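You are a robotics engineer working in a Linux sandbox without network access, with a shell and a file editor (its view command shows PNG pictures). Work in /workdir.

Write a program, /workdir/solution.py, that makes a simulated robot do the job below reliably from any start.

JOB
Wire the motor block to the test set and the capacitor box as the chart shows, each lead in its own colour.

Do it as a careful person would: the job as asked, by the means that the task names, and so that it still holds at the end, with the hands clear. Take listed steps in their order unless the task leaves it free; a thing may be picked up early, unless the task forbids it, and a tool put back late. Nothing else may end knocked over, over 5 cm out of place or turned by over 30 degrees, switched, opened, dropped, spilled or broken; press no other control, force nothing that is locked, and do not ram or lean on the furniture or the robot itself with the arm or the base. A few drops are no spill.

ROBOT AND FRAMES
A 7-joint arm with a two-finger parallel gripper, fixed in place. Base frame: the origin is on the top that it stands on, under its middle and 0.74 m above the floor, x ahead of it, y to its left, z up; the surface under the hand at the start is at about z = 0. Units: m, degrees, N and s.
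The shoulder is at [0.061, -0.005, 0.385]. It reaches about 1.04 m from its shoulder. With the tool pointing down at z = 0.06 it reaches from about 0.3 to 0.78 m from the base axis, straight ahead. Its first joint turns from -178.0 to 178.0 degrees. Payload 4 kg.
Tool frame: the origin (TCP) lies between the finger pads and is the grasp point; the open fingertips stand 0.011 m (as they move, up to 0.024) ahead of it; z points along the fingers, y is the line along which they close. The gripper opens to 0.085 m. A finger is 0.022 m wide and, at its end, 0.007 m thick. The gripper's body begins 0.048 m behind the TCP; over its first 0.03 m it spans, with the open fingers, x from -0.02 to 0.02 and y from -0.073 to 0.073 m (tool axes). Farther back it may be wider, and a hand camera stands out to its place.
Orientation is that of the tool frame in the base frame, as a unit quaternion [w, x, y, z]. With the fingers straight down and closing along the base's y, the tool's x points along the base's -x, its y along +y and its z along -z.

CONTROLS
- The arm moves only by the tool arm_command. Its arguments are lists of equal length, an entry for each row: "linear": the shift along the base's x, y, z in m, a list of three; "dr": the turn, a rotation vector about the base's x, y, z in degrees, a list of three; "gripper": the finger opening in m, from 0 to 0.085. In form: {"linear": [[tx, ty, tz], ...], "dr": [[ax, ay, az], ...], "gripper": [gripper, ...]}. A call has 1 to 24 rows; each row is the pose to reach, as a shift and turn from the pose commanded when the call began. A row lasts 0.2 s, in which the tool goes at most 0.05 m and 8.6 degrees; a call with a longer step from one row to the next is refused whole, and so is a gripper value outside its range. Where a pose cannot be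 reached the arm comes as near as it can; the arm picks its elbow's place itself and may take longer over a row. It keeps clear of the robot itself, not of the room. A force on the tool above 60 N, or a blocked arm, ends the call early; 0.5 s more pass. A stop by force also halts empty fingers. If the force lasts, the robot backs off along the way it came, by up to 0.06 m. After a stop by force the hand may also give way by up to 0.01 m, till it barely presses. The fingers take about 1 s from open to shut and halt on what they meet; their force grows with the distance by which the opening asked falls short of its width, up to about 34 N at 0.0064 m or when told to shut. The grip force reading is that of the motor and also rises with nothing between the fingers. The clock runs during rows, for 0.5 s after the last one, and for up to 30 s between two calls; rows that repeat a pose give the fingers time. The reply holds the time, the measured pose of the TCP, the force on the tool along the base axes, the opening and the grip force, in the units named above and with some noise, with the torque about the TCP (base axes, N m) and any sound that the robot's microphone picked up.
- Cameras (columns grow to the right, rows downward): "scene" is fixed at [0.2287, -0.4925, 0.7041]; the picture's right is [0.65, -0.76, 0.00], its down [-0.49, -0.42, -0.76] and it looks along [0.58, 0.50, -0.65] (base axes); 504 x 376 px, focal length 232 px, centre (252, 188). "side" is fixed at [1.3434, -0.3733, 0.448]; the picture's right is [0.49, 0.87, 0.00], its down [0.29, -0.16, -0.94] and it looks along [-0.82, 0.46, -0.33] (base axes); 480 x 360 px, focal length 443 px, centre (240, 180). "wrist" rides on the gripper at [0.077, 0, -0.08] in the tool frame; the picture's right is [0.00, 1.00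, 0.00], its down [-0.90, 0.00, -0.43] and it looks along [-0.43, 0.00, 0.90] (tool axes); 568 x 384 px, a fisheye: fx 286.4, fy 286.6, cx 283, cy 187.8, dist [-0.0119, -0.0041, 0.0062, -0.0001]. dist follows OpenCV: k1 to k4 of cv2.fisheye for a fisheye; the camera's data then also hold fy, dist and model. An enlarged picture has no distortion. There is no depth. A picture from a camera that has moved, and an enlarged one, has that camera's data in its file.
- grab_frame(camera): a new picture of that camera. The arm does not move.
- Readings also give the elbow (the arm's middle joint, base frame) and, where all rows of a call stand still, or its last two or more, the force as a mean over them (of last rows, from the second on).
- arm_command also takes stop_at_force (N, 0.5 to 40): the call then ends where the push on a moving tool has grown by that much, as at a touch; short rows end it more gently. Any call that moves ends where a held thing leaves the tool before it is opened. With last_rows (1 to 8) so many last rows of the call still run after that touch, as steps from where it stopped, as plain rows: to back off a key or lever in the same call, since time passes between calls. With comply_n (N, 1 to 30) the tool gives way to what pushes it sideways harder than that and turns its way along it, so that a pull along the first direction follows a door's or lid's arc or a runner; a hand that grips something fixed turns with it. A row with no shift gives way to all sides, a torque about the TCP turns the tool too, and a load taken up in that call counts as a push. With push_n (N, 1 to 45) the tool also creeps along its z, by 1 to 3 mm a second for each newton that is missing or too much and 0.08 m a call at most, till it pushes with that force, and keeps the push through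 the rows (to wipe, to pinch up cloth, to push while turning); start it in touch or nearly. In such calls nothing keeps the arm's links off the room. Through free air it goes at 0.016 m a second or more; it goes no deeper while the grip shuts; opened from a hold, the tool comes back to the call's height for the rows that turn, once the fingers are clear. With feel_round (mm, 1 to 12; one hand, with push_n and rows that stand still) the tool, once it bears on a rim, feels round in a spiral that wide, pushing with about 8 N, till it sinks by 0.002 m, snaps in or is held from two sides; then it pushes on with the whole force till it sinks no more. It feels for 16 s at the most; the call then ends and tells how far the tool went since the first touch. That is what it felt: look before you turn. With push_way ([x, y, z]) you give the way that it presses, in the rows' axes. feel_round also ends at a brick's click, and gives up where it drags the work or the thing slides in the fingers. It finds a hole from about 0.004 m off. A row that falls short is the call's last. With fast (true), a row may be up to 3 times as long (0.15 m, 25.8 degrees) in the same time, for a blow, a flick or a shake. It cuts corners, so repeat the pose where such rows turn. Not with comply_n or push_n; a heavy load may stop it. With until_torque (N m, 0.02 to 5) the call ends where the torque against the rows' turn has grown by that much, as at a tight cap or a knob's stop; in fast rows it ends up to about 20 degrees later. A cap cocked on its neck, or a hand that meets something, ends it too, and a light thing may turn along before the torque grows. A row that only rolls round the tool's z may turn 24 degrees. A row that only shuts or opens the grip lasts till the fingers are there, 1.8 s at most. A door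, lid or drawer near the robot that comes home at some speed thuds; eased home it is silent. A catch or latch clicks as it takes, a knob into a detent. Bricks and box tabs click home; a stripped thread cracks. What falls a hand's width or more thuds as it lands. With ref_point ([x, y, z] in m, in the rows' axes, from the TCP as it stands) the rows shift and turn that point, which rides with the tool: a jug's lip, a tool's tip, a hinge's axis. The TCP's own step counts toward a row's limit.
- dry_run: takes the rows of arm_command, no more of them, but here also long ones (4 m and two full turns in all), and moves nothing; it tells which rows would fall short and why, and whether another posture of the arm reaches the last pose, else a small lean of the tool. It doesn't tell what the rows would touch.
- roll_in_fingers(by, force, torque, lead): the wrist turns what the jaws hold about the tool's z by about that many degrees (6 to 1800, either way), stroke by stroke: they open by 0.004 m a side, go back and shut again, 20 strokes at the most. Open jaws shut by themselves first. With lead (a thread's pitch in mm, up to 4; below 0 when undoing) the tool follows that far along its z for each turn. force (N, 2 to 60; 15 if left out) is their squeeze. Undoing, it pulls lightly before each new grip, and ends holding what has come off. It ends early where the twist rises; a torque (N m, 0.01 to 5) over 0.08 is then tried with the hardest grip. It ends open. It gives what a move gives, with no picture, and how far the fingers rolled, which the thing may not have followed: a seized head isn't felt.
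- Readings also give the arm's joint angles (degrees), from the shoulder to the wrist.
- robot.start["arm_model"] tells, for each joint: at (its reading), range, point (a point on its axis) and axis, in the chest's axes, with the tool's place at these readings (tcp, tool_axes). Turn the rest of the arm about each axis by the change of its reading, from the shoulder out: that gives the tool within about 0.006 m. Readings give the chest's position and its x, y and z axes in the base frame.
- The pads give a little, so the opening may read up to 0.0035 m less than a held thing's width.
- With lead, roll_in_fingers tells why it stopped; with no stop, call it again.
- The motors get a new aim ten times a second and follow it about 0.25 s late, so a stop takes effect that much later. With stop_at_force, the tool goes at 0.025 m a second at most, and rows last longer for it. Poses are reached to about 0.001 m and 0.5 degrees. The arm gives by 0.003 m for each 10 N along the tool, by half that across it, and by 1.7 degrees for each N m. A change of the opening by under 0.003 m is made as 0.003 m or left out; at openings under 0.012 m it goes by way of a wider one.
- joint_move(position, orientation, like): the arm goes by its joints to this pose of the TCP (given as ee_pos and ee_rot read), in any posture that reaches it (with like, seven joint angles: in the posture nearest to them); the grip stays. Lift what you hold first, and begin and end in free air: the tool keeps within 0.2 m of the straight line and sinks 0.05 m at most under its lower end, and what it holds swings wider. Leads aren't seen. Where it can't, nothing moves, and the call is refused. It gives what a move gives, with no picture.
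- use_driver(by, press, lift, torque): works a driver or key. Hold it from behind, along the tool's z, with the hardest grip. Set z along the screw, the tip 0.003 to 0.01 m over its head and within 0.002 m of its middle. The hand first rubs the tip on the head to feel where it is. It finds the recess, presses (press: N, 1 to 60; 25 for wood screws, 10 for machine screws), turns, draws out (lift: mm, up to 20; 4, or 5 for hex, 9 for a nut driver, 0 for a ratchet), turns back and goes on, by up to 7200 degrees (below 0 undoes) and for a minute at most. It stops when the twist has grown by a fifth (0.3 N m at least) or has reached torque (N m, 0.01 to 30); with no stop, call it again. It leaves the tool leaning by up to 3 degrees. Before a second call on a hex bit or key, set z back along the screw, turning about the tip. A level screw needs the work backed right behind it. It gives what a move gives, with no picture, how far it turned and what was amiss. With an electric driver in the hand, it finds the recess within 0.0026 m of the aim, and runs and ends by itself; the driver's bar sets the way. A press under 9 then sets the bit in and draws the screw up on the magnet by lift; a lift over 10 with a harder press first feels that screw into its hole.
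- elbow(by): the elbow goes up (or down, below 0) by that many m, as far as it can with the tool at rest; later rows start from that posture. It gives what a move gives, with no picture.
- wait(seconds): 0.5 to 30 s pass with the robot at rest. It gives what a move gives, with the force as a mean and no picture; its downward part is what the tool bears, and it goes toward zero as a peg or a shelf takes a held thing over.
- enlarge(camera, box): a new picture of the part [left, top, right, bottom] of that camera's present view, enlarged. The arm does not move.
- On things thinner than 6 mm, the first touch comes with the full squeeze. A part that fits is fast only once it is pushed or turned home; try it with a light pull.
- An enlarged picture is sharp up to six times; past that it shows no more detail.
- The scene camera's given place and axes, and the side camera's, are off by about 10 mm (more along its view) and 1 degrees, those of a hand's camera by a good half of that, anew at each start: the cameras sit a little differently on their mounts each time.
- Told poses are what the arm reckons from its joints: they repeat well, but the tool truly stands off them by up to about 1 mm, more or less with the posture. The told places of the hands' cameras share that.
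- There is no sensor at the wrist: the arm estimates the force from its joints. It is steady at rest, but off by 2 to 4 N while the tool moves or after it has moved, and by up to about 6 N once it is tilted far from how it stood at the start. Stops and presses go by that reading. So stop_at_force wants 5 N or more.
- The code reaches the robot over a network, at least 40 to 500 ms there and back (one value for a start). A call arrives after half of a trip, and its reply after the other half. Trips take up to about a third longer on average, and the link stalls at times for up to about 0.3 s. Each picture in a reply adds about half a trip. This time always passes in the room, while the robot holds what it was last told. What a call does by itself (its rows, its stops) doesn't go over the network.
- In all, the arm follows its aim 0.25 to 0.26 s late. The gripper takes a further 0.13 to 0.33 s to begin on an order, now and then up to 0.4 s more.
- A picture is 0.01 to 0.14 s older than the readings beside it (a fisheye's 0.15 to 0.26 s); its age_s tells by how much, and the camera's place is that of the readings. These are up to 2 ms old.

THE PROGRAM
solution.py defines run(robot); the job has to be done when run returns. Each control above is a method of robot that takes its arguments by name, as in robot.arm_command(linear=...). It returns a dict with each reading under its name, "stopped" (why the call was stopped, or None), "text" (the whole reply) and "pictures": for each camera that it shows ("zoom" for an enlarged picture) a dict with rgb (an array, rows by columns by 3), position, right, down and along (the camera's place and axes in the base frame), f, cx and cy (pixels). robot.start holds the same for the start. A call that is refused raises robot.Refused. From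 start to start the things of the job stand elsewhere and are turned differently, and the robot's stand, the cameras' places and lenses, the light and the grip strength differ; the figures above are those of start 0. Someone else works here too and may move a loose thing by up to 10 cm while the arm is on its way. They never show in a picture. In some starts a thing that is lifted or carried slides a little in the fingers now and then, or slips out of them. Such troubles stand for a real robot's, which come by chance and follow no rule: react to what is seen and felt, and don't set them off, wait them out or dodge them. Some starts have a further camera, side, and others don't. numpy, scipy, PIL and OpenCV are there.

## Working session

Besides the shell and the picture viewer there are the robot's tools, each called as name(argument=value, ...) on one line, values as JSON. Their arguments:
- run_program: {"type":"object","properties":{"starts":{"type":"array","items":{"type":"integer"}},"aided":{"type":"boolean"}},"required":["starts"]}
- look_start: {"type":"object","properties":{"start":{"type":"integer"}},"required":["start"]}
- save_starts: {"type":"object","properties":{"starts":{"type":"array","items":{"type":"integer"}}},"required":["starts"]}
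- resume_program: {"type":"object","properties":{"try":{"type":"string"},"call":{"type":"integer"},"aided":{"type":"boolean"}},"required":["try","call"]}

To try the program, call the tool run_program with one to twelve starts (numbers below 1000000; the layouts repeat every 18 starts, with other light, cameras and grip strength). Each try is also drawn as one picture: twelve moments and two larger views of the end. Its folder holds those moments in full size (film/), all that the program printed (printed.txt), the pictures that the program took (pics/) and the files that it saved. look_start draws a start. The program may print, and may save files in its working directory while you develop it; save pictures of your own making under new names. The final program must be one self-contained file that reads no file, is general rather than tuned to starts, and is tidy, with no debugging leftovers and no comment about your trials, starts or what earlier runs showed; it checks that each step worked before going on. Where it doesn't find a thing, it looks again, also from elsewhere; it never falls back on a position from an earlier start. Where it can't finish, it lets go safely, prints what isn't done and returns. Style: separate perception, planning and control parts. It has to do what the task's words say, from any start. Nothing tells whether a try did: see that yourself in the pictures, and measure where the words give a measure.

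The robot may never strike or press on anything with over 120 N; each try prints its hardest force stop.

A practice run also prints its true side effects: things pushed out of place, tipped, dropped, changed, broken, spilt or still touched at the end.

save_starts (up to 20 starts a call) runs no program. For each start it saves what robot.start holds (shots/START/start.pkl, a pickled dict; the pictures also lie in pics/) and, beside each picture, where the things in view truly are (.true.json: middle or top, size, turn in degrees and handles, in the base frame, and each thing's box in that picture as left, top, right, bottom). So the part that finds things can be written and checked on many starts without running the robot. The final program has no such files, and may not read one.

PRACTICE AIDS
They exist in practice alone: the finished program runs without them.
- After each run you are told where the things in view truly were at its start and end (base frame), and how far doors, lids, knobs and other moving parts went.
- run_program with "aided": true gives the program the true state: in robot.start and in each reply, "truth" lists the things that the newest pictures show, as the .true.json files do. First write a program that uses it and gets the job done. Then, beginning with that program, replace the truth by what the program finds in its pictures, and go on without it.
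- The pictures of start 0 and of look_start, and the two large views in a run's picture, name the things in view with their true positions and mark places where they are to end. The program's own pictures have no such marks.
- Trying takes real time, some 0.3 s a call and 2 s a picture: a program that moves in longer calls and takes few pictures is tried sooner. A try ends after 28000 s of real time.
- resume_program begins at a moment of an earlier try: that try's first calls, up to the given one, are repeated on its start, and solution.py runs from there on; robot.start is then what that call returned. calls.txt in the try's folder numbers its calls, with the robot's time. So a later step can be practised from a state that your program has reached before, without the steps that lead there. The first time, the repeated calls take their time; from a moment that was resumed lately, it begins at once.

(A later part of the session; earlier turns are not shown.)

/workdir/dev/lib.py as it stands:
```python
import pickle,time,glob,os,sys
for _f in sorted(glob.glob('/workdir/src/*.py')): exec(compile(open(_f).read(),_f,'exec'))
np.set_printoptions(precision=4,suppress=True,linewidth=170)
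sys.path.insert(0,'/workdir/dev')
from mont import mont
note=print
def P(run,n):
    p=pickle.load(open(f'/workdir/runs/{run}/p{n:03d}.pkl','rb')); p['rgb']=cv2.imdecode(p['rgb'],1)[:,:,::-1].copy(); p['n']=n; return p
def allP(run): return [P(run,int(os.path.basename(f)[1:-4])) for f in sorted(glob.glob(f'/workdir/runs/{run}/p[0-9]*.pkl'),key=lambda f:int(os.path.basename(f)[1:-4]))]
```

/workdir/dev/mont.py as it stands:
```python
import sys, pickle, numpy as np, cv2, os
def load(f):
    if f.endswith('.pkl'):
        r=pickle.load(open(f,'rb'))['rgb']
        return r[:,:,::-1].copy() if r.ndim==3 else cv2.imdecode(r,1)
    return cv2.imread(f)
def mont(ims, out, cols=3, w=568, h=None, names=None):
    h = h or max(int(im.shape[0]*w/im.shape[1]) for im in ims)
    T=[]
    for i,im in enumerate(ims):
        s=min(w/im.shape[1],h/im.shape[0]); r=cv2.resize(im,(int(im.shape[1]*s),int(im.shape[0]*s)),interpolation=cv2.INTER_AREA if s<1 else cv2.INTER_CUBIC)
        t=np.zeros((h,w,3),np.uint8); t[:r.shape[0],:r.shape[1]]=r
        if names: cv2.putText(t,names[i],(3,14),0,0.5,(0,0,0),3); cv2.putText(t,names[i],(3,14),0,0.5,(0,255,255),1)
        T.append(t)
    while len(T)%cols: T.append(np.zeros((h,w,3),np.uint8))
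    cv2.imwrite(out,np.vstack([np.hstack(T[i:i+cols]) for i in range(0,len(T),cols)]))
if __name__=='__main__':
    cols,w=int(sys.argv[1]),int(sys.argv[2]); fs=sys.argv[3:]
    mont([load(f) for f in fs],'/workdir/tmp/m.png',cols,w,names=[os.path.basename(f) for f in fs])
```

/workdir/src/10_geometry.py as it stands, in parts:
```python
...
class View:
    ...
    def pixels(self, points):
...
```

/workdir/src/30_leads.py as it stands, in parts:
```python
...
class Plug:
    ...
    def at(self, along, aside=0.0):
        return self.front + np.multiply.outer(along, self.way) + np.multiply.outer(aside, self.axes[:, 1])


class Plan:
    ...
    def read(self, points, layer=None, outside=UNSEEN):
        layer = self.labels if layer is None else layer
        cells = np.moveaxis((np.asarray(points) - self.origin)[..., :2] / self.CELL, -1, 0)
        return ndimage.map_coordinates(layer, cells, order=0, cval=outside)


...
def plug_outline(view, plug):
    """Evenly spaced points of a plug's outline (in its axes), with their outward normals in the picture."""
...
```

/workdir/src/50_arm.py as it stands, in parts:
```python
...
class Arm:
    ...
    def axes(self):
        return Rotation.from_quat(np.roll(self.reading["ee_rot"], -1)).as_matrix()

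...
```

```bash
cd /workdir && grep -v "^  \[" runs/009_start10/log.txt | sed -n '/ROUND 0/,$p' | cut -c1-170; python3 dev/mont.py 3 640 runs/009_start10/plan*.png
```

```text
ROUND 0 call 37 t=60.0 filled=[] ('green', 2, True, array([-0.27 ,  0.08 ,  0.007]), 89)
inspect [-0.271  0.082  0.008] yaw 90.367 pitch -0.692 roll -0.18 0.947
blocked, hemmed False False
held d(along,lat,up) [-2.995  1.17  -0.788] tip up -11.904 rot [-0.025 44.007  0.361] 0.77
held d(along,lat,up) [-4.536  0.362 -1.213] tip up -12.369 rot [-0.421 44.202  0.629] 0.75
collar by size [-0.14  -0.038  2.776] by height [-0.131 -1.073  0.   ]
enter short 12.08 off [-0.063 12.162  3.936] [  2.89 -13.75  17.3 ]
pressed short -3.669 [ -2.17 -38.84  -1.67] False
relaxed off [ 3.633 -4.039  7.136] [ 1.8 -3.4  1.1]
seated [-10.288   2.569  -1.14 ] 0.618
ROUND 1 call 69 t=114.6 filled=[2] ('green', 5, True, array([0.26 , 0.074, 0.006]), -84)
inspect [0.262 0.077 0.01 ] yaw -85.571 pitch -0.409 roll 1.082 0.938
blocked, hemmed False True
held d(along,lat,up) [ 0.34  -1.629 -3.304] tip up -4.615 rot [-1.273  4.71  -0.795] 0.76
held d(along,lat,up) [-3.598  0.07  -2.618] tip up -13.852 rot [ 0.192 44.6   -0.352] 0.755
collar by size [-0.053 -0.051  2.555] by height [-0.077 -1.002  0.   ]
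enter short 15.959 off [ 2.786 16.038  6.774] [ -1.47 -18.    18.9 ]
FELT short 12.759 off [ 4.986 12.837  7.774] [  2.3  -11.39   3.47]
pressed short -1.917 [ -2.44 -48.28   0.49] False
relaxed off [ 6.182 -2.163  5.174] [  7.5 -13.4   8.5]
SETBACK the plug did not go home
ROUND 2 call 109 t=201.3 filled=[2] ('green', 5, True, array([-0.238,  0.026,  0.006]), 76)
pinch [-0.165  0.071  0.007] run 0.094 yaw 23.946 way 23.946 45 to [-0.058  0.144  0.029] 80.0
offset [ 0.831 -2.477 -0.   ]
touch [ 0.029 -0.366  0.758] [ 1.8 -2.6  2.9]
ROUND 3 call 126 t=238.5 filled=[2] ('yellow', 9, True, array([0.431, 0.09 , 0.006]), -91)
inspect [0.43  0.093 0.008] yaw -92.692 pitch -0.377 roll -0.396 1.0
blocked, hemmed False False
held d(along,lat,up) [ 0.255 -1.288  0.465] tip up -0.229 rot [ 2.27   2.485 -0.235] 0.625
held d(along,lat,up) [ 0.225  0.034 -5.197] tip up -8.121 rot [-3.419 10.543 -0.254] 0.619
collar by size [-0.527  0.038  3.165] by height [-0.537 -1.149  0.   ]
enter short 14.823 off [ 0.153 14.64  -0.387] [ -0.76 -11.36   1.64]
FELT short 9.988 off [-1.849  8.64  -4.487] [  0.81 -10.89   1.97]
pressed short -4.42 [  3.34 -34.17  -0.86] True
relaxed off [-1.852 -6.46   0.413] [ 3.7 -4.3 -1.4]
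seated [ 1.731  0.062 -0.539] 0.981
ROUND 4 call 164 t=315.2 filled=[2, 9] ('yellow', 4, True, array([-0.096,  0.103,  0.007]), 88)
inspect [-0.1    0.104  0.01 ] yaw 88.064 pitch 0.824 roll -0.114 0.928
blocked, hemmed False True
held d(along,lat,up) [-2.151  1.507 -1.363] tip up -12.617 rot [ 0.36  44.694 -0.162] 0.7
held d(along,lat,up) [-3.699  0.103 -2.298] tip up -13.597 rot [-0.279 44.923  0.591] 0.745
collar by size [0.361 0.227 3.278] by height [ 0.356 -0.979 -0.   ]
enter short 15.982 off [ 2.878 16.078  7.566] [  0.55 -17.87  21.61]
FELT short 8.194 off [ 7.876  8.277 13.066] [  2.77 -11.07   1.82]
pressed short -4.223 [ -1.07 -39.4   -2.67] False
relaxed off [ 9.073 -4.323  7.866] [  2.  -13.4   3.3]
seated [-8.711  1.292  7.64 ] 0.716
ROUND 5 call 199 t=389.2 filled=[2, 4, 9] ('green', 5, True, array([0.073, 0.014, 0.007]), -21)
pinch [0.064 0.073 0.007] run 0.063 yaw 27.098 way 27.098 30 to [0.077 0.185 0.03 ] 80.0
offset [-0.209 -1.224 -0.   ]
touch [0.011 0.187 1.181] [-1.1 -2.1  9. ]
ROUND 6 call 216 t=424.4 filled=[2, 4, 9] ('brown', 0, True, array([-0.3  ,  0.115,  0.007]), 92)
pinch [-0.239  0.112  0.007] run 0.061 yaw 97.583 way 97.583 30 to [-0.118  0.137  0.03 ] 80.0
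offset [ 0.881 -1.542 -0.   ]
touch [-0.602 -0.116  0.881] [0.7 1.7 2.5]
ROUND 7 call 233 t=460.9 filled=[2, 4, 9] ('blue', 1, True, array([-0.296,  0.178,  0.007]), 99)
pinch [-0.238  0.169  0.007] run 0.059 yaw 101.206 way 101.206 30 to [-0.056  0.163  0.03 ] 100.0
offset [-1.844 -2.281 -0.   ]
touch [-0.384 -0.356  0.981] [ 0.  -0.7  3.5]
ROUND 8 call 250 t=499.8 filled=[2, 4, 9] ('brown', 6, True, array([0.236, 0.165, 0.006]), -129)
pinch [0.167 0.105 0.007] run 0.092 yaw 49.544 way -130.456 30 to [0.148 0.106 0.03 ] 100.0
offset [ 0.226 -0.661 -0.   ]
touch [-0.43   0.14   1.381] [-1.6  0.2  4.6]
ROUND 9 call 267 t=533.6 filled=[2, 4, 9] ('brown', 6, True, array([0.247, 0.13 , 0.006]), -116)
pinch [0.193 0.104 0.007] run 0.06 yaw 61.216 way -118.784 30 to [0.189 0.1   0.03 ] 100.0
offset [-0.217 -2.333 -0.   ]
touch [-0.786  0.409  1.381] [-0.5 -1.4  4.4]
ROUND 10 call 285 t=569.3 filled=[2, 4, 9] ('brown', 0, True, array([-0.199,  0.161,  0.006]), 137)
pinch [-0.16   0.116  0.007] run 0.061 yaw 95.469 way 140.469 45 to [-0.14   0.125  0.029] 60.0
offset [ 1.226  2.242 -0.   ]
touch [-0.444  0.008  0.658] [-1.4  1.6  6. ]
ROUND 11 call 315 t=607.7 filled=[2, 4, 9] ('blue', 7, True, array([0.259, 0.194, 0.007]), -126)
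pinch [0.03  0.181 0.007] run 0.282 yaw -8.179 way -8.179 30 to [0.1   0.175 0.03 ] -80.0
offset [ 0.297  1.734 -0.   ]
touch [0.386 0.102 1.081] [-2.  -2.9  0.8]
ROUND 12 call 332 t=645.1 filled=[2, 4, 9] ('brown', 6, True, array([0.265, 0.106, 0.007]), -128)
pinch [0.214 0.068 0.007] run 0.064 yaw 55.051 way -124.949 15 to [0.157 0.102 0.03 ] 100.0
offset [-3.145 -0.452 -0.   ]
touch [0.436 0.358 1.337] [-0.3 -1.1  2.9]
ROUND 13 call 349 t=678.9 filled=[2, 4, 9] ('brown', 0, True, array([-0.272,  0.117,  0.007]), 96)
pinch [-0.215  0.11   0.007] run 0.058 yaw 101.269 way 101.269 30 to [-0.133  0.128  0.03 ] 100.0
offset [-0.05  -1.833 -0.   ]
touch [0.541 0.218 0.981] [-0.1 -0.1  5.8]
```

View /workdir/tmp/m.png

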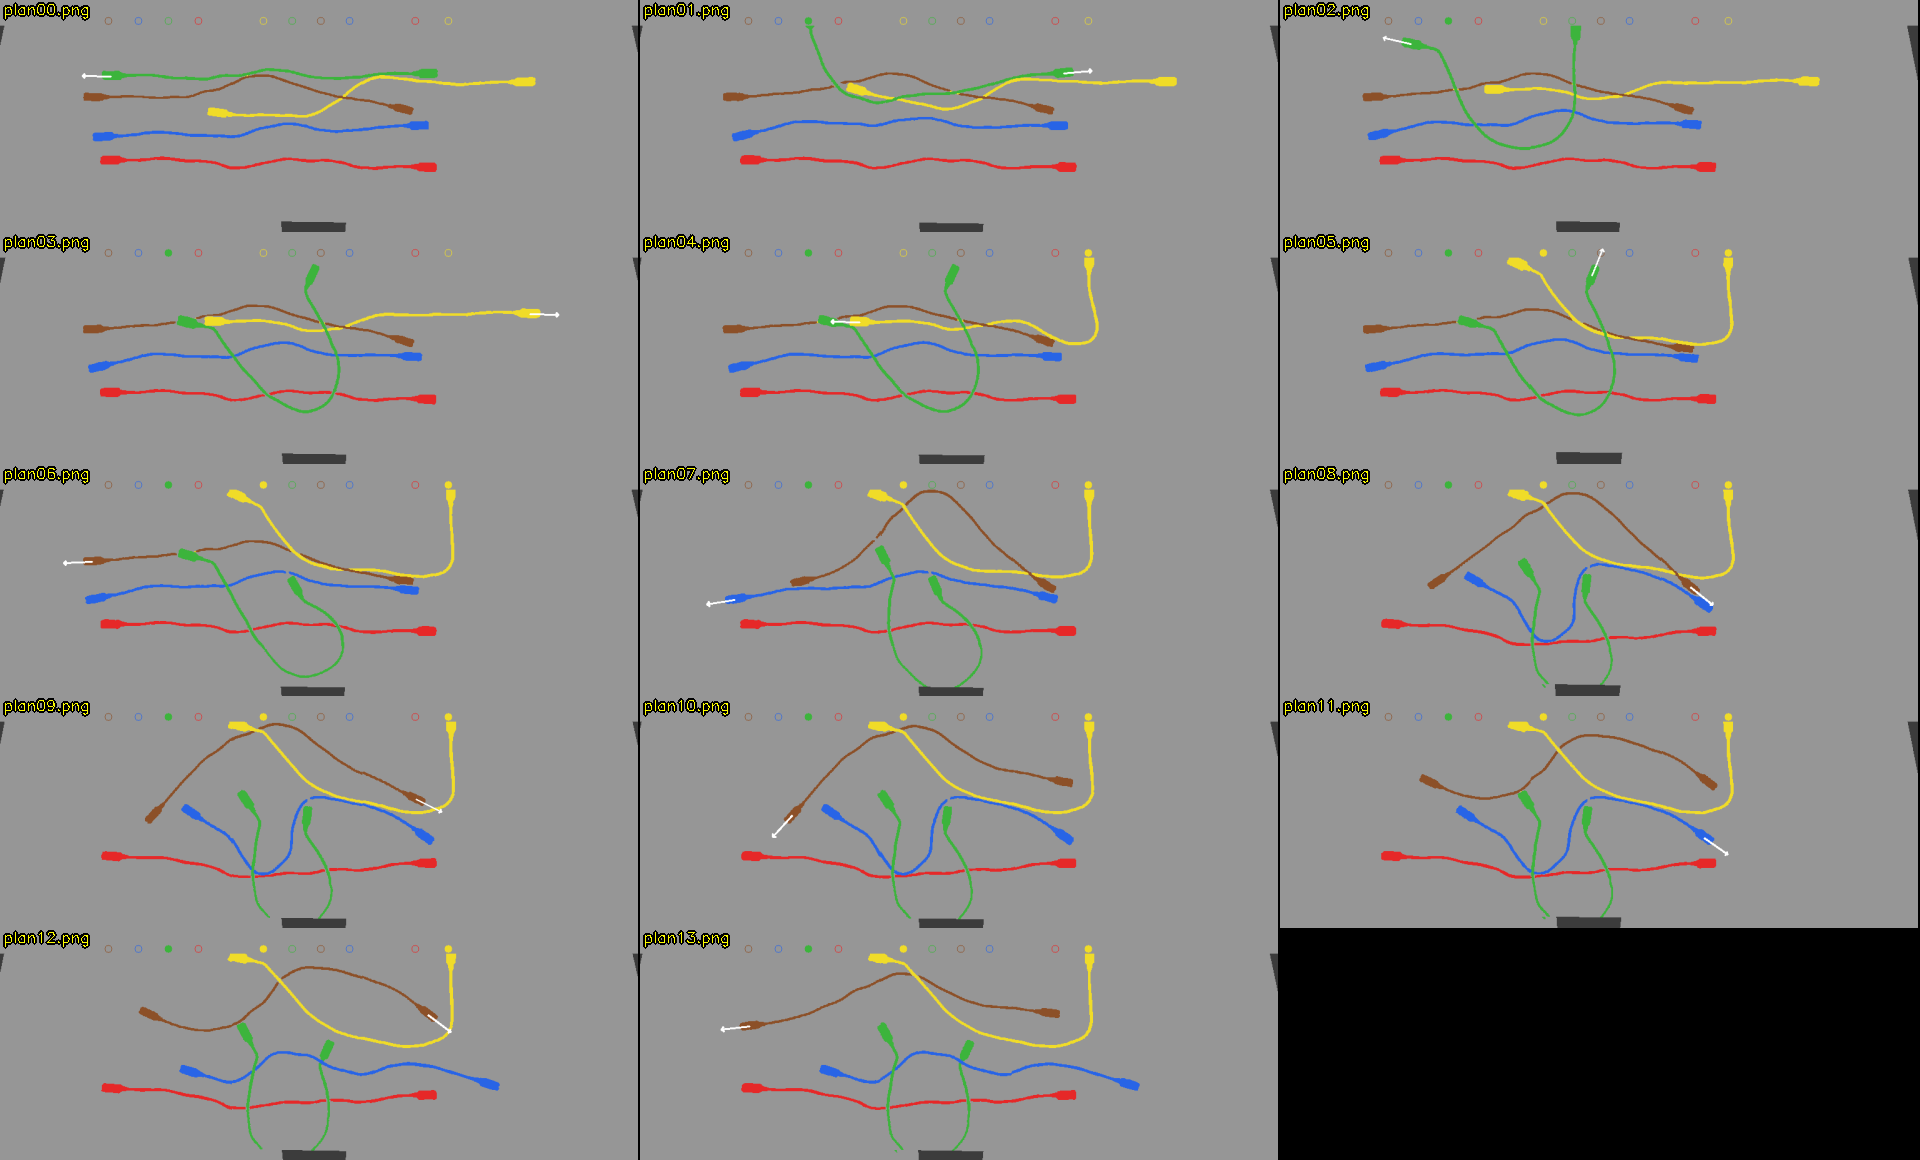

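```bash
cd /workdir && cat >> dev/lib.py <<'E'
def draw(v,q,z=1):
    im=cv2.resize(np.ascontiguousarray(v.rgb[:,:,::-1]),None,fx=z,fy=z,interpolation=cv2.INTER_CUBIC)
    if q is None: return im
    px=(v.pixels(np.vstack([q.front+plug_outline(v,q)[0]@q.axes.T,q.at(0.016)]))+.5)*z-.5
    for x in px: cv2.circle(im,tuple(np.rint(x).astype(int).tolist()),1,(255,255,255),-1)
    return im
def tagged(run,word):
    out=[];n=None
    for l in open(f'/workdir/runs/{run}/log.txt'):
        if l.rstrip().endswith('] pic'): n=int(l.split('[')[1].split(']')[0])
        if l.startswith(word): out.append(n)
    return out
def ST(run,k=0): return pickle.load(open(f'/workdir/runs/{run}/state{k:02d}.pkl','rb'))
def pose_of(p): return np.array(p['ee_pos']),Rotation.from_quat(np.roll(p['ee_rot'],-1)).as_matrix()
E
cat > /tmp/a.py <<'E'
exec(open('/workdir/dev/lib.py').read())
run='009_start10'; ns=sorted(tagged(run,'held')+tagged(run,'seated')+tagged(run,'inspect'))
mont([P(run,n)['rgb'][:,100:-100,::-1] for n in ns],'/workdir/tmp/m.png',8,240,None,[str(n) for n in ns])
E
python3 /tmp/a.py; sed -n '/ROUND 0/,/ROUND 1/p' runs/009_start10/log.txt | cut -c1-170; grep dry runs/009_start*/log.txt | grep -v "every row" | cut -c1-330 | head -12
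```

```text
ROUND 0 call 37 t=60.0 filled=[] ('green', 2, True, array([-0.27 ,  0.08 ,  0.007]), 89)
  [38] dry every row is in reach
  [39] arm_c t=65.8 p=[0.1917, 0.0291, 0.0957] F=[-0.1, 1.7, 4.1] g=0.0853 q=[-13, 58, -24, 123, 19, 49, 152] 
  [40] pic
  [41] arm_c t=68.1 p=[0.1924, 0.0696, 0.0961] F=[0.49, 1.01, 2.53] g=0.0396 q=[-9, 59, -27, 121, 16, 48, 148] 
  [42] pic
inspect [-0.271  0.082  0.008] yaw 90.367 pitch -0.692 roll -0.18 0.947
blocked, hemmed False False
  [43] dry every row is in reach
  [44] arm_c t=70.6 p=[0.1924, 0.0696, 0.0961] F=[0.5, 0.99, 2.54] g=0.0216 q=[-9, 59, -27, 121, 16, 48, 148] 
  [45] arm_c t=72.0 p=[0.19, 0.0676, 0.0436] F=[1.6, 2.2, 2.9] g=0.0216 q=[-6, 66, -24, 120, 20, 42, 147] 
  [46] arm_c t=73.5 p=[0.1907, 0.0679, 0.0272] F=[1.4, 2.0, 1.3] g=0.0216 q=[-6, 69, -23, 119, 21, 41, 146] 
  [47] arm_c t=75.3 p=[0.1906, 0.0678, 0.0279] F=[1.36, 1.94, 1.74] g=0.0132 q=[-6, 69, -23, 119, 21, 41, 146] 
  [48] pic
held d(along,lat,up) [-2.995  1.17  -0.788] tip up -11.904 rot [-0.025 44.007  0.361] 0.77
  [49] arm_c t=84.1 p=[0.2691, 0.0984, 0.0657] F=[1.6, -1.3, 1.3] g=0.0132 q=[-58, 74, -35, 140, -13, 0, 140] 
  [50] pic
held d(along,lat,up) [-4.536  0.362 -1.213] tip up -12.369 rot [-0.421 44.202  0.629] 0.75
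collar by size [-0.14  -0.038  2.776] by height [-0.131 -1.073  0.   ]
  [51] arm_c t=88.3 p=[0.2697, 0.1065, 0.0481] F=[2.89, -13.75, 17.3] g=0.0132 q=[-73, 102, -29, 109, -7, 48, 155] 
enter short 12.08 off [-0.063 12.162  3.936] [  2.89 -13.75  17.3 ]
  [52] arm_c t=89.7 p=[0.2713, 0.111, 0.0499] F=[1.75, -15.19, 15.23] g=0.0132 q=[-73, 103, -30, 109, -7, 48, 155] 
  [53] arm_c t=91.0 p=[0.2722, 0.1133, 0.0523] F=[2.38, -18.46, 11.81] g=0.0128 q=[-73, 104, -30, 108, -7, 49, 155] 
  [54] arm_c t=92.4 p=[0.2732, 0.1158, 0.0546] F=[1.15, -22.52, 9.77] g=0.0128 q=[-73, 104, -30, 109, -8, 49, 155] 
  [55] arm_c t=93.8 p=[0.2735, 0.1167, 0.0538] F=[-1.53, -26.73, 3.29] g=0.0128 q=[-73, 104, -30, 108, -8, 49, 155] 
  [56] arm_c t=95.2 p=[0.2735, 0.1167, 0.0537] F=[-1.46, -33.86, 1.0] g=0.0128 q=[-73, 105, -30, 108, -8, 49, 155] 
  [57] arm_c t=96.8 p=[0.2735, 0.1182, 0.0531] F=[-0.9, -38.18, 0.78] g=0.0128 q=[-74, 105, -30, 108, -8, 49, 155] 
  [58] arm_c t=98.2 p=[0.2737, 0.1223, 0.0516] F=[-2.17, -38.84, -1.67] g=0.0128 q=[-73, 105, -30, 109, -8, 48, 155] 
pressed short -3.669 [ -2.17 -38.84  -1.67] False
  [59] arm_c t=99.4 p=[0.2734, 0.1227, 0.0513] F=[1.8, -3.4, 1.1] g=0.0128 q=[-73, 105, -30, 109, -7, 48, 155] 
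relaxed off [ 3.633 -4.039  7.136] [ 1.8 -3.4  1.1]
  [60] arm_c t=101.0 p=[0.2735, 0.1227, 0.0513] F=[2.17, -2.69, 0.87] g=0.0256 q=[-73, 105, -30, 109, -7, 48, 155] 
  [61] arm_c t=102.2 p=[0.2739, 0.1226, 0.0818] F=[2.7, -2.3, -1.1] g=0.0256 q=[-73, 102, -31, 113, -9, 46, 155] 
  [62] pic
seated [-10.288   2.569  -1.14 ] 0.618
  [63] arm_c t=105.6 p=[0.4334, -0.0698, 0.2607] F=[-0.2, -1.3, -0.6] g=0.0256 q=[-48, 29, -33, 106, -3, 54, 110] 
  [64] arm_c t=108.6 p=[0.2796, -0.0452, 0.2366] F=[0.88, -2.07, 0.44] g=0.0853 q=[-59, 13, -36, 135, -7, 39, 119] 
  [65] pic
  [66] arm_c t=112.1 p=[0.7, -0.0456, 0.2369] F=[-0.56, -1.51, 0.24] g=0.0853 q=[-19, 58, -24, 49, 7, 76, 93] 
  [67] pic
  [68] arm_c t=114.6 p=[0.4898, -0.046, 0.2369] F=[0.56, -1.61, -0.05] g=0.0853 q=[-35, 34, -30, 101, 3, 50, 97] 
  [69] pic
ROUND 1 call 69 t=114.6 filled=[2] ('green', 5, True, array([0.26 , 0.074, 0.006]), -84)
runs/009_start10/log.txt:  [286] dry would fall short: row 2, 3, 4, 5, 6, 7 (row 2: joint 4 at its end (1 is at the shoulder); short by 0.073 m and 12.0 degrees; another posture of the arm reaches the last pose)
runs/009_start10/log.txt:  [287] dry would fall short: row 2, 3, 4, 5, 6, 7 (row 2: joint 4 at its end (1 is at the shoulder); short by 0.055 m and 9.0 degrees; no clear posture reaches the last pose from here; it does with the tool turned by [-14.0, 3.0, -4.0] degrees about the base axes)
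runs/009_start10/log.txt:  [288] dry would fall short: row 2, 3, 4, 5, 6, 7 (row 2: joint 4 at its end (1 is at the shoulder); short by 0.077 m and 15.0 degrees; another posture of the arm reaches the last pose)
runs/009_start10/log.txt:  [289] dry would fall short: row 2, 3, 4, 5, 6, 7 (row 2: joint 4 at its end (1 is at the shoulder); short by 0.072 m and 17.0 degrees; no clear posture reaches the last pose from here; it does with the tool turned by [-13.0, 7.0, -4.0] degrees about the base axes)
runs/009_start10/log.txt:  [290] dry would fall short: row 6, 7 (row 6: joint 4 at its end (1 is at the shoulder); short by 0.06 m and 48.0 degrees; another posture of the arm reaches the last pose)
runs/009_start10/log.txt:  [291] dry would fall short: row 2, 3, 4, 5, 6, 7 (row 2: joint 4 at its end (1 is at the shoulder); short by 0.036 m and 3.0 degrees; no clear posture reaches the last pose from here; it does with the tool turned by [-14.0, 3.0, -4.0] degrees about the base axes)
runs/009_start10/log.txt:  [292] dry would fall short: row 2, 3, 4, 5, 6, 7 (row 2: joint 4 at its end (1 is at the shoulder); short by 0.049 m and 8.0 degrees; another posture of the arm reaches the last pose)
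runs/009_start10/log.txt:  [293] dry would fall short: row 6 (row 6: joint 2, 4 at its end (1 is at the shoulder); short by 0.019 m and 12.0 degrees; another posture of the arm reaches the last pose)
runs/009_start10/log.txt:  [294] dry would fall short: row 2, 3, 4, 5, 6, 7 (row 2: joint 4 at its end (1 is at the shoulder); short by 0.067 m and 16.0 degrees; no clear posture reaches the last pose from here; it does with the tool turned by [-14.0, 3.0, -4.0] degrees about the base axes)
runs/009_start10/log.txt:  [295] dry would fall short: row 2, 3, 4, 5, 6, 7 (row 2: joint 4 at its end (1 is at the shoulder); short by 0.084 m and 28.0 degrees; no clear posture reaches the last pose from here; it does with the tool turned by [-13.0, 7.0, -4.0] degrees about the base axes)
runs/009_start10/log.txt:  [296] dry would fall short: row 6, 7 (row 6: joint 4 at its end (1 is at the shoulder); short by 0.053 m and 73.0 degrees; another posture of the arm reaches the last pose)
runs/009_start10/log.txt:  [297] dry would fall short: row 6, 7 (row 6: joint 4 at its end (1 is at the shoulder); short by 0.04 m and 83.0 degrees; no clear posture reaches the last pose from here; it does with the tool turned by [-13.0, -5.0, -5.0] degrees about the base axes)
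```

View /workdir/tmp/m.png

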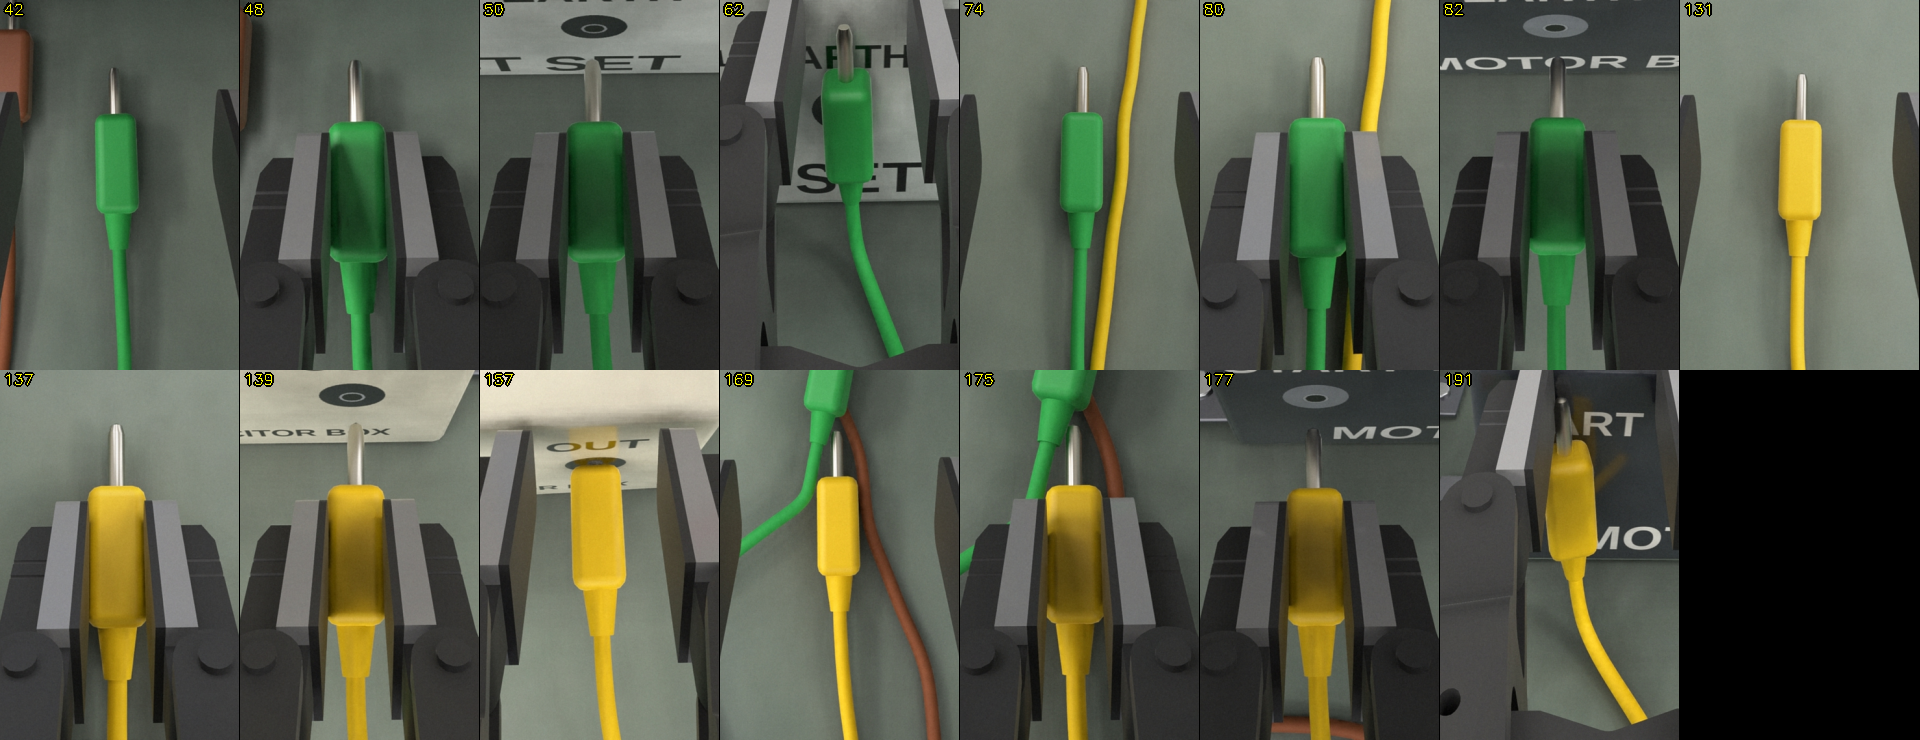

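```bash
cd /workdir && for s in 11 4; do grep -v "^  \[" runs/009_start$s/log.txt | sed -n '/ROUND 0/,$p' | grep -v -E "^(held|offset|blocked|relaxed|enter|FELT)" | cut -c1-125 | head -48; done; grep -h -B1 "did not come along" runs/009_start*/log.txt | grep arm_c | cut -c1-250;  python3 dev/mont.py 3 640 runs/009_start11/plan0[0-8].png runs/009_start11/plan1[0-2].png
```

```text
ROUND 0 call 37 t=63.4 filled=[] ('brown', 0, True, array([-0.319,  0.035,  0.006]), 87)
pinch [-0.26   0.035  0.007] run 0.059 yaw 44.972 way 89.972 55 to [-0.248  0.114  0.027] 100.0
touch [ 0.173 -0.115  0.697] [2.9 0.7 5.9]
ROUND 1 call 55 t=106.9 filled=[] ('brown', 6, True, array([0.201, 0.038, 0.006]), -93)
pinch [0.141 0.035 0.007] run 0.06 yaw -45.279 way -90.279 45 to [0.074 0.114 0.029] -100.0
touch [ 0.215 -0.121  1.258] [1.4 0.6 0.8]
ROUND 2 call 72 t=144.2 filled=[] ('green', 2, True, array([-0.151,  0.023,  0.006]), 74)
pinch [-0.08   0.042  0.007] run 0.074 yaw 49.729 way 71.729 45 to [-0.07   0.088  0.029] 100.0
touch [ 0.197 -0.104  0.858] [3.2 0.5 2.5]
ROUND 3 call 89 t=182.1 filled=[] ('green', 5, True, array([0.38 , 0.139, 0.007]), -103)
pinch [0.321 0.125 0.007] run 0.06 yaw -103.623 way -103.623 30 to [0.219 0.115 0.03 ] -100.0
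touch [-0.372 -0.257  1.081] [0.6 0.8 0.1]
ROUND 4 call 106 t=221.3 filled=[] ('brown', 0, True, array([-0.325,  0.129,  0.007]), 108)
pinch [-0.268  0.108  0.007] run 0.062 yaw 90.194 way 112.194 30 to [-0.223  0.115  0.03 ] 100.0
touch [-0.331 -0.155  1.181] [2.1 0.4 2.9]
ROUND 5 call 128 t=258.8 filled=[] ('brown', 6, True, array([0.165, 0.149, 0.006]), -138)
pinch [0.116 0.095 0.007] run 0.073 yaw 48.086 way -131.914 15 to [0.109 0.101 0.03 ] 80.0
touch [0.469 0.452 1.337] [ 1.3 -0.3  2. ]
ROUND 6 call 147 t=293.9 filled=[] ('green', 5, True, array([0.281, 0.142, 0.006]), -135)
pinch [0.233 0.093 0.007] run 0.069 yaw 23.083 way -134.917 55 to [0.026 0.104 0.027] 80.0
touch [-0.373 -0.512  0.797] [4.3 2.3 2.1]
ROUND 7 call 172 t=350.0 filled=[] ('green', 2, True, array([-0.189,  0.112,  0.007]), 100)
inspect [-0.188  0.114  0.007] yaw 100.367 pitch 0.481 roll -0.943 1.0
collar by size [-0.561  0.375  2.695] by height [-0.532 -0.546  0.   ]
collar by size [ 0.388 -0.116  1.319] by height [ 0.347 -1.907  0.   ]
pressed short 1.432 [-0.88 20.77 -0.24] True
seated [ 1.972 -0.585  0.622] 0.923
ROUND 8 call 214 t=439.8 filled=[2] ('green', 5, True, array([0.052, 0.168, 0.006]), 137)
pinch [0.095 0.122 0.007] run 0.063 yaw -34.668 way 145.332 30 to [0.092 0.113 0.03 ] -100.0
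touch [ 0.14  -0.024  1.081] [0.8 1.  0.7]
ROUND 9 call 231 t=475.6 filled=[2] ('green', 5, True, array([-0.163,  0.   ,  0.006]), 2)
pinch [-0.124  0.084  0.007] run 0.099 yaw 60.283 way 60.283 30 to [-0.003  0.108  0.03 ] 80.0
touch [-0.356 -0.354  1.281] [1.9 0.3 3. ]
SETBACK the cable did not come along
ROUND 10 call 251 t=513.5 filled=[2] ('green', 5, True, array([-0.161, -0.   ,  0.006]), 6)
pinch [-0.108  0.089  0.007] run 0.109 yaw 61.057 way 61.057 30 to [0.008 0.109 0.03 ] 80.0
touch [-2.064  3.26   1.281] [3.4 0.3 2.1]
SETBACK the cable did not come along
ROUND 11 call 271 t=552.3 filled=[2] ('yellow', 9, True, array([0.326, 0.176, 0.007]), -94)
inspect [0.327 0.175 0.008] yaw -94.235 pitch 0.519 roll 0.494 1.0
SETBACK something is in the way of the fingers
ROUND 12 call 290 t=584.0 filled=[2] ('green', 5, True, array([-0.164, -0.001,  0.006]), 8)
pinch [-0.091  0.091  0.007] run 0.126 yaw 75.283 way 75.283 30 to [0.042 0.124 0.03 ] 80.0
touch [-2.436  2.947  1.181] [0.7 1.4 1.9]
SETBACK the cable did not come along
ROUND 13 call 310 t=623.3 filled=[2] ('yellow', 4, True, array([-0.211,  0.13 ,  0.007]), 85)
inspect [-0.21   0.131  0.006] yaw 85.083 pitch -0.071 roll -0.05 1.0
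collar by size [-0.419  0.804  3.003] by height [-0.417 -0.295  0.   ]
ROUND 0 call 37 t=54.3 filled=[] ('green', 5, True, array([0.319, 0.031, 0.006]), -90)
pinch [0.252 0.029 0.007] run 0.067 yaw -46.222 way -91.222 55 to [0.241 0.104 0.027] -80.0
touch [0.308 0.974 0.497] [-2.   1.7  6. ]
ROUND 1 call 55 t=95.6 filled=[] ('green', 2, True, array([-0.205,  0.036,  0.007]), 90)
pinch [-0.145  0.034  0.007] run 0.06 yaw 47.558 way 92.558 45 to [-0.118  0.114  0.029] 100.0
touch [0.456 0.242 1.058] [-0.5  1.3  3.5]
ROUND 2 call 72 t=132.1 filled=[] ('brown', 0, True, array([-0.298,  0.07 ,  0.006]), 92)
pinch [-0.236  0.066  0.007] run 0.062 yaw 73.402 way 95.402 30 to [-0.115  0.151  0.03 ] 100.0
touch [0.126 0.107 1.381] [-1.9 -0.1  1.3]
ROUND 3 call 89 t=171.3 filled=[] ('brown', 6, True, array([0.308, 0.05 , 0.007]), -108)
pinch [0.063 0.028 0.007] run 0.25 yaw -44.374 way -66.374 45 to [0.174 0.153 0.029] -100.0
touch [-0.08   0.166  0.658] [-2.1  0.9  3.3]
ROUND 4 call 114 t=217.4 filled=[] ('yellow', 9, True, array([0.435, 0.13 , 0.007]), -88)
inspect [0.434 0.13  0.004] yaw -87.954 pitch 0.635 roll -2.239 0.952
collar by size [-0.647 -0.289  1.002] by height [-0.684 -0.675 -0.   ]
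pressed short 9.415 [ -1.57 -32.27   3.71] False
seated [10.976  0.636  3.287] 1.0
SETBACK the plug did not go home
ROUND 5 call 154 t=295.2 filled=[] ('green', 5, True, array([0.347, 0.098, 0.006]), -93)
inspect [0.347 0.099 0.006] yaw -93.328 pitch -0.906 roll 0.542 0.913
collar by size [-0.742  0.14   1.014] by height [-0.77  -0.244  0.   ]
pressed short 0.109 [ -2.34 -51.47  -0.01] False
seated [13.676  0.765  9.507] 0.932
SETBACK the plug did not go home
ROUND 6 call 193 t=368.6 filled=[] ('yellow', 4, True, array([-0.138,  0.148,  0.007]), 61)
inspect [-0.139  0.15   0.007] yaw 60.621 pitch 0.126 roll 0.407 1.0
collar by size [-0.31   0.396  2.093] by height [-0.393 -0.415 -0.   ]
pressed short 0.145 [-0.53 -9.97  1.31] True
seated [ 0.811 -0.179 -0.058] 0.971
ROUND 7 call 221 t=417.6 filled=[4] ('green', 5, True, array([0.033, 0.   , 0.007]), 3)
pinch [0.037 0.06  0.007] run 0.059 yaw 16.281 way 16.281 30 to [0.054 0.148 0.03 ] 20.0
touch [ 0.722 -0.221  7.381] [-2.8  0.4  0.9]
SETBACK the fingers missed the cable
ROUND 8 call 238 t=446.3 filled=[4] ('yellow', 9, True, array([0.281, 0.001, 0.006]), -2)
pinch [0.277 0.059 0.007] run 0.058 yaw -12.522 way -12.522 30 to [0.302 0.136 0.03 ] -80.0
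touch [-0.283  0.138  0.581] [-1.8 -0.1  2.1]
SETBACK the cable did not come along
ROUND 9 call 258 t=481.5 filled=[4] ('yellow', 9, True, array([0.3  , 0.015, 0.007]), -14)
pinch [0.285 0.074 0.007] run 0.061 yaw -20.461 way -20.461 30 to [0.298 0.137 0.03 ] -80.0
touch [ 0.257 -2.596  0.481] [-2.6 -0.3  2.6]
ROUND 10 call 275 t=516.7 filled=[4] ('green', 2, True, array([-0.234,  0.118,  0.007]), 102)
inspect [-0.234  0.121  0.008] yaw 101.91 pitch 0.692 roll -0.728 1.0
collar by size [-0.641  0.757  1.855] by height [-0.718 -0.001  0.   ]
pressed short 1.896 [ -1.76 -17.33  -0.15] True
seated [ 0.44  -0.026  1.335] 0.923
ROUND 11 call 306 t=571.2 filled=[2, 4] ('green', 5, True, array([0.035, 0.02 , 0.007]), 36)
pinch [0.069 0.069 0.007] run 0.06 yaw 37.151 way 37.151 30 to [0.096 0.125 0.03 ] 80.0
touch [ 0.373 -0.082  0.981] [-2.5 -0.2  1.9]
  [239] arm_c t=492.2 p=[0.6338, -0.0198, 0.0683] F=[6.0, -1.9, -0.7] g=0.0021 q=[25, 56, 27, 107, 30, -4, -75] stopped in row 5: the force on the tool changed by as much as was asked; the commanded pose now lies on the row's line, as far along as th
  [259] arm_c t=530.9 p=[0.6089, -0.0127, 0.0728] F=[7.4, -2.5, 0.0] g=0.0021 q=[28, 55, 29, 113, 21, -8, -66] stopped in row 5: the force on the tool changed by as much as was asked; the commanded pose now lies on the row's line, as far along as the
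  [298] arm_c t=601.1 p=[0.5938, -0.0077, 0.078] F=[5.3, -0.8, 0.2] g=0.0021 q=[21, 52, 23, 119, 20, -17, -46] stopped in row 5: the force on the tool changed by as much as was asked; the commanded pose now lies on the row's line, as far along as the
  [246] arm_c t=461.5 p=[0.7085, 0.0891, 0.0467] F=[0.4, 0.3, -5.0] g=0.0028 q=[-15, 71, -22, 64, -12, 44, 94] stops so far: 1 stopped in row 3: the force on the tool changed by as much as was asked; the commanded pose now lies on the row's line, as 
```

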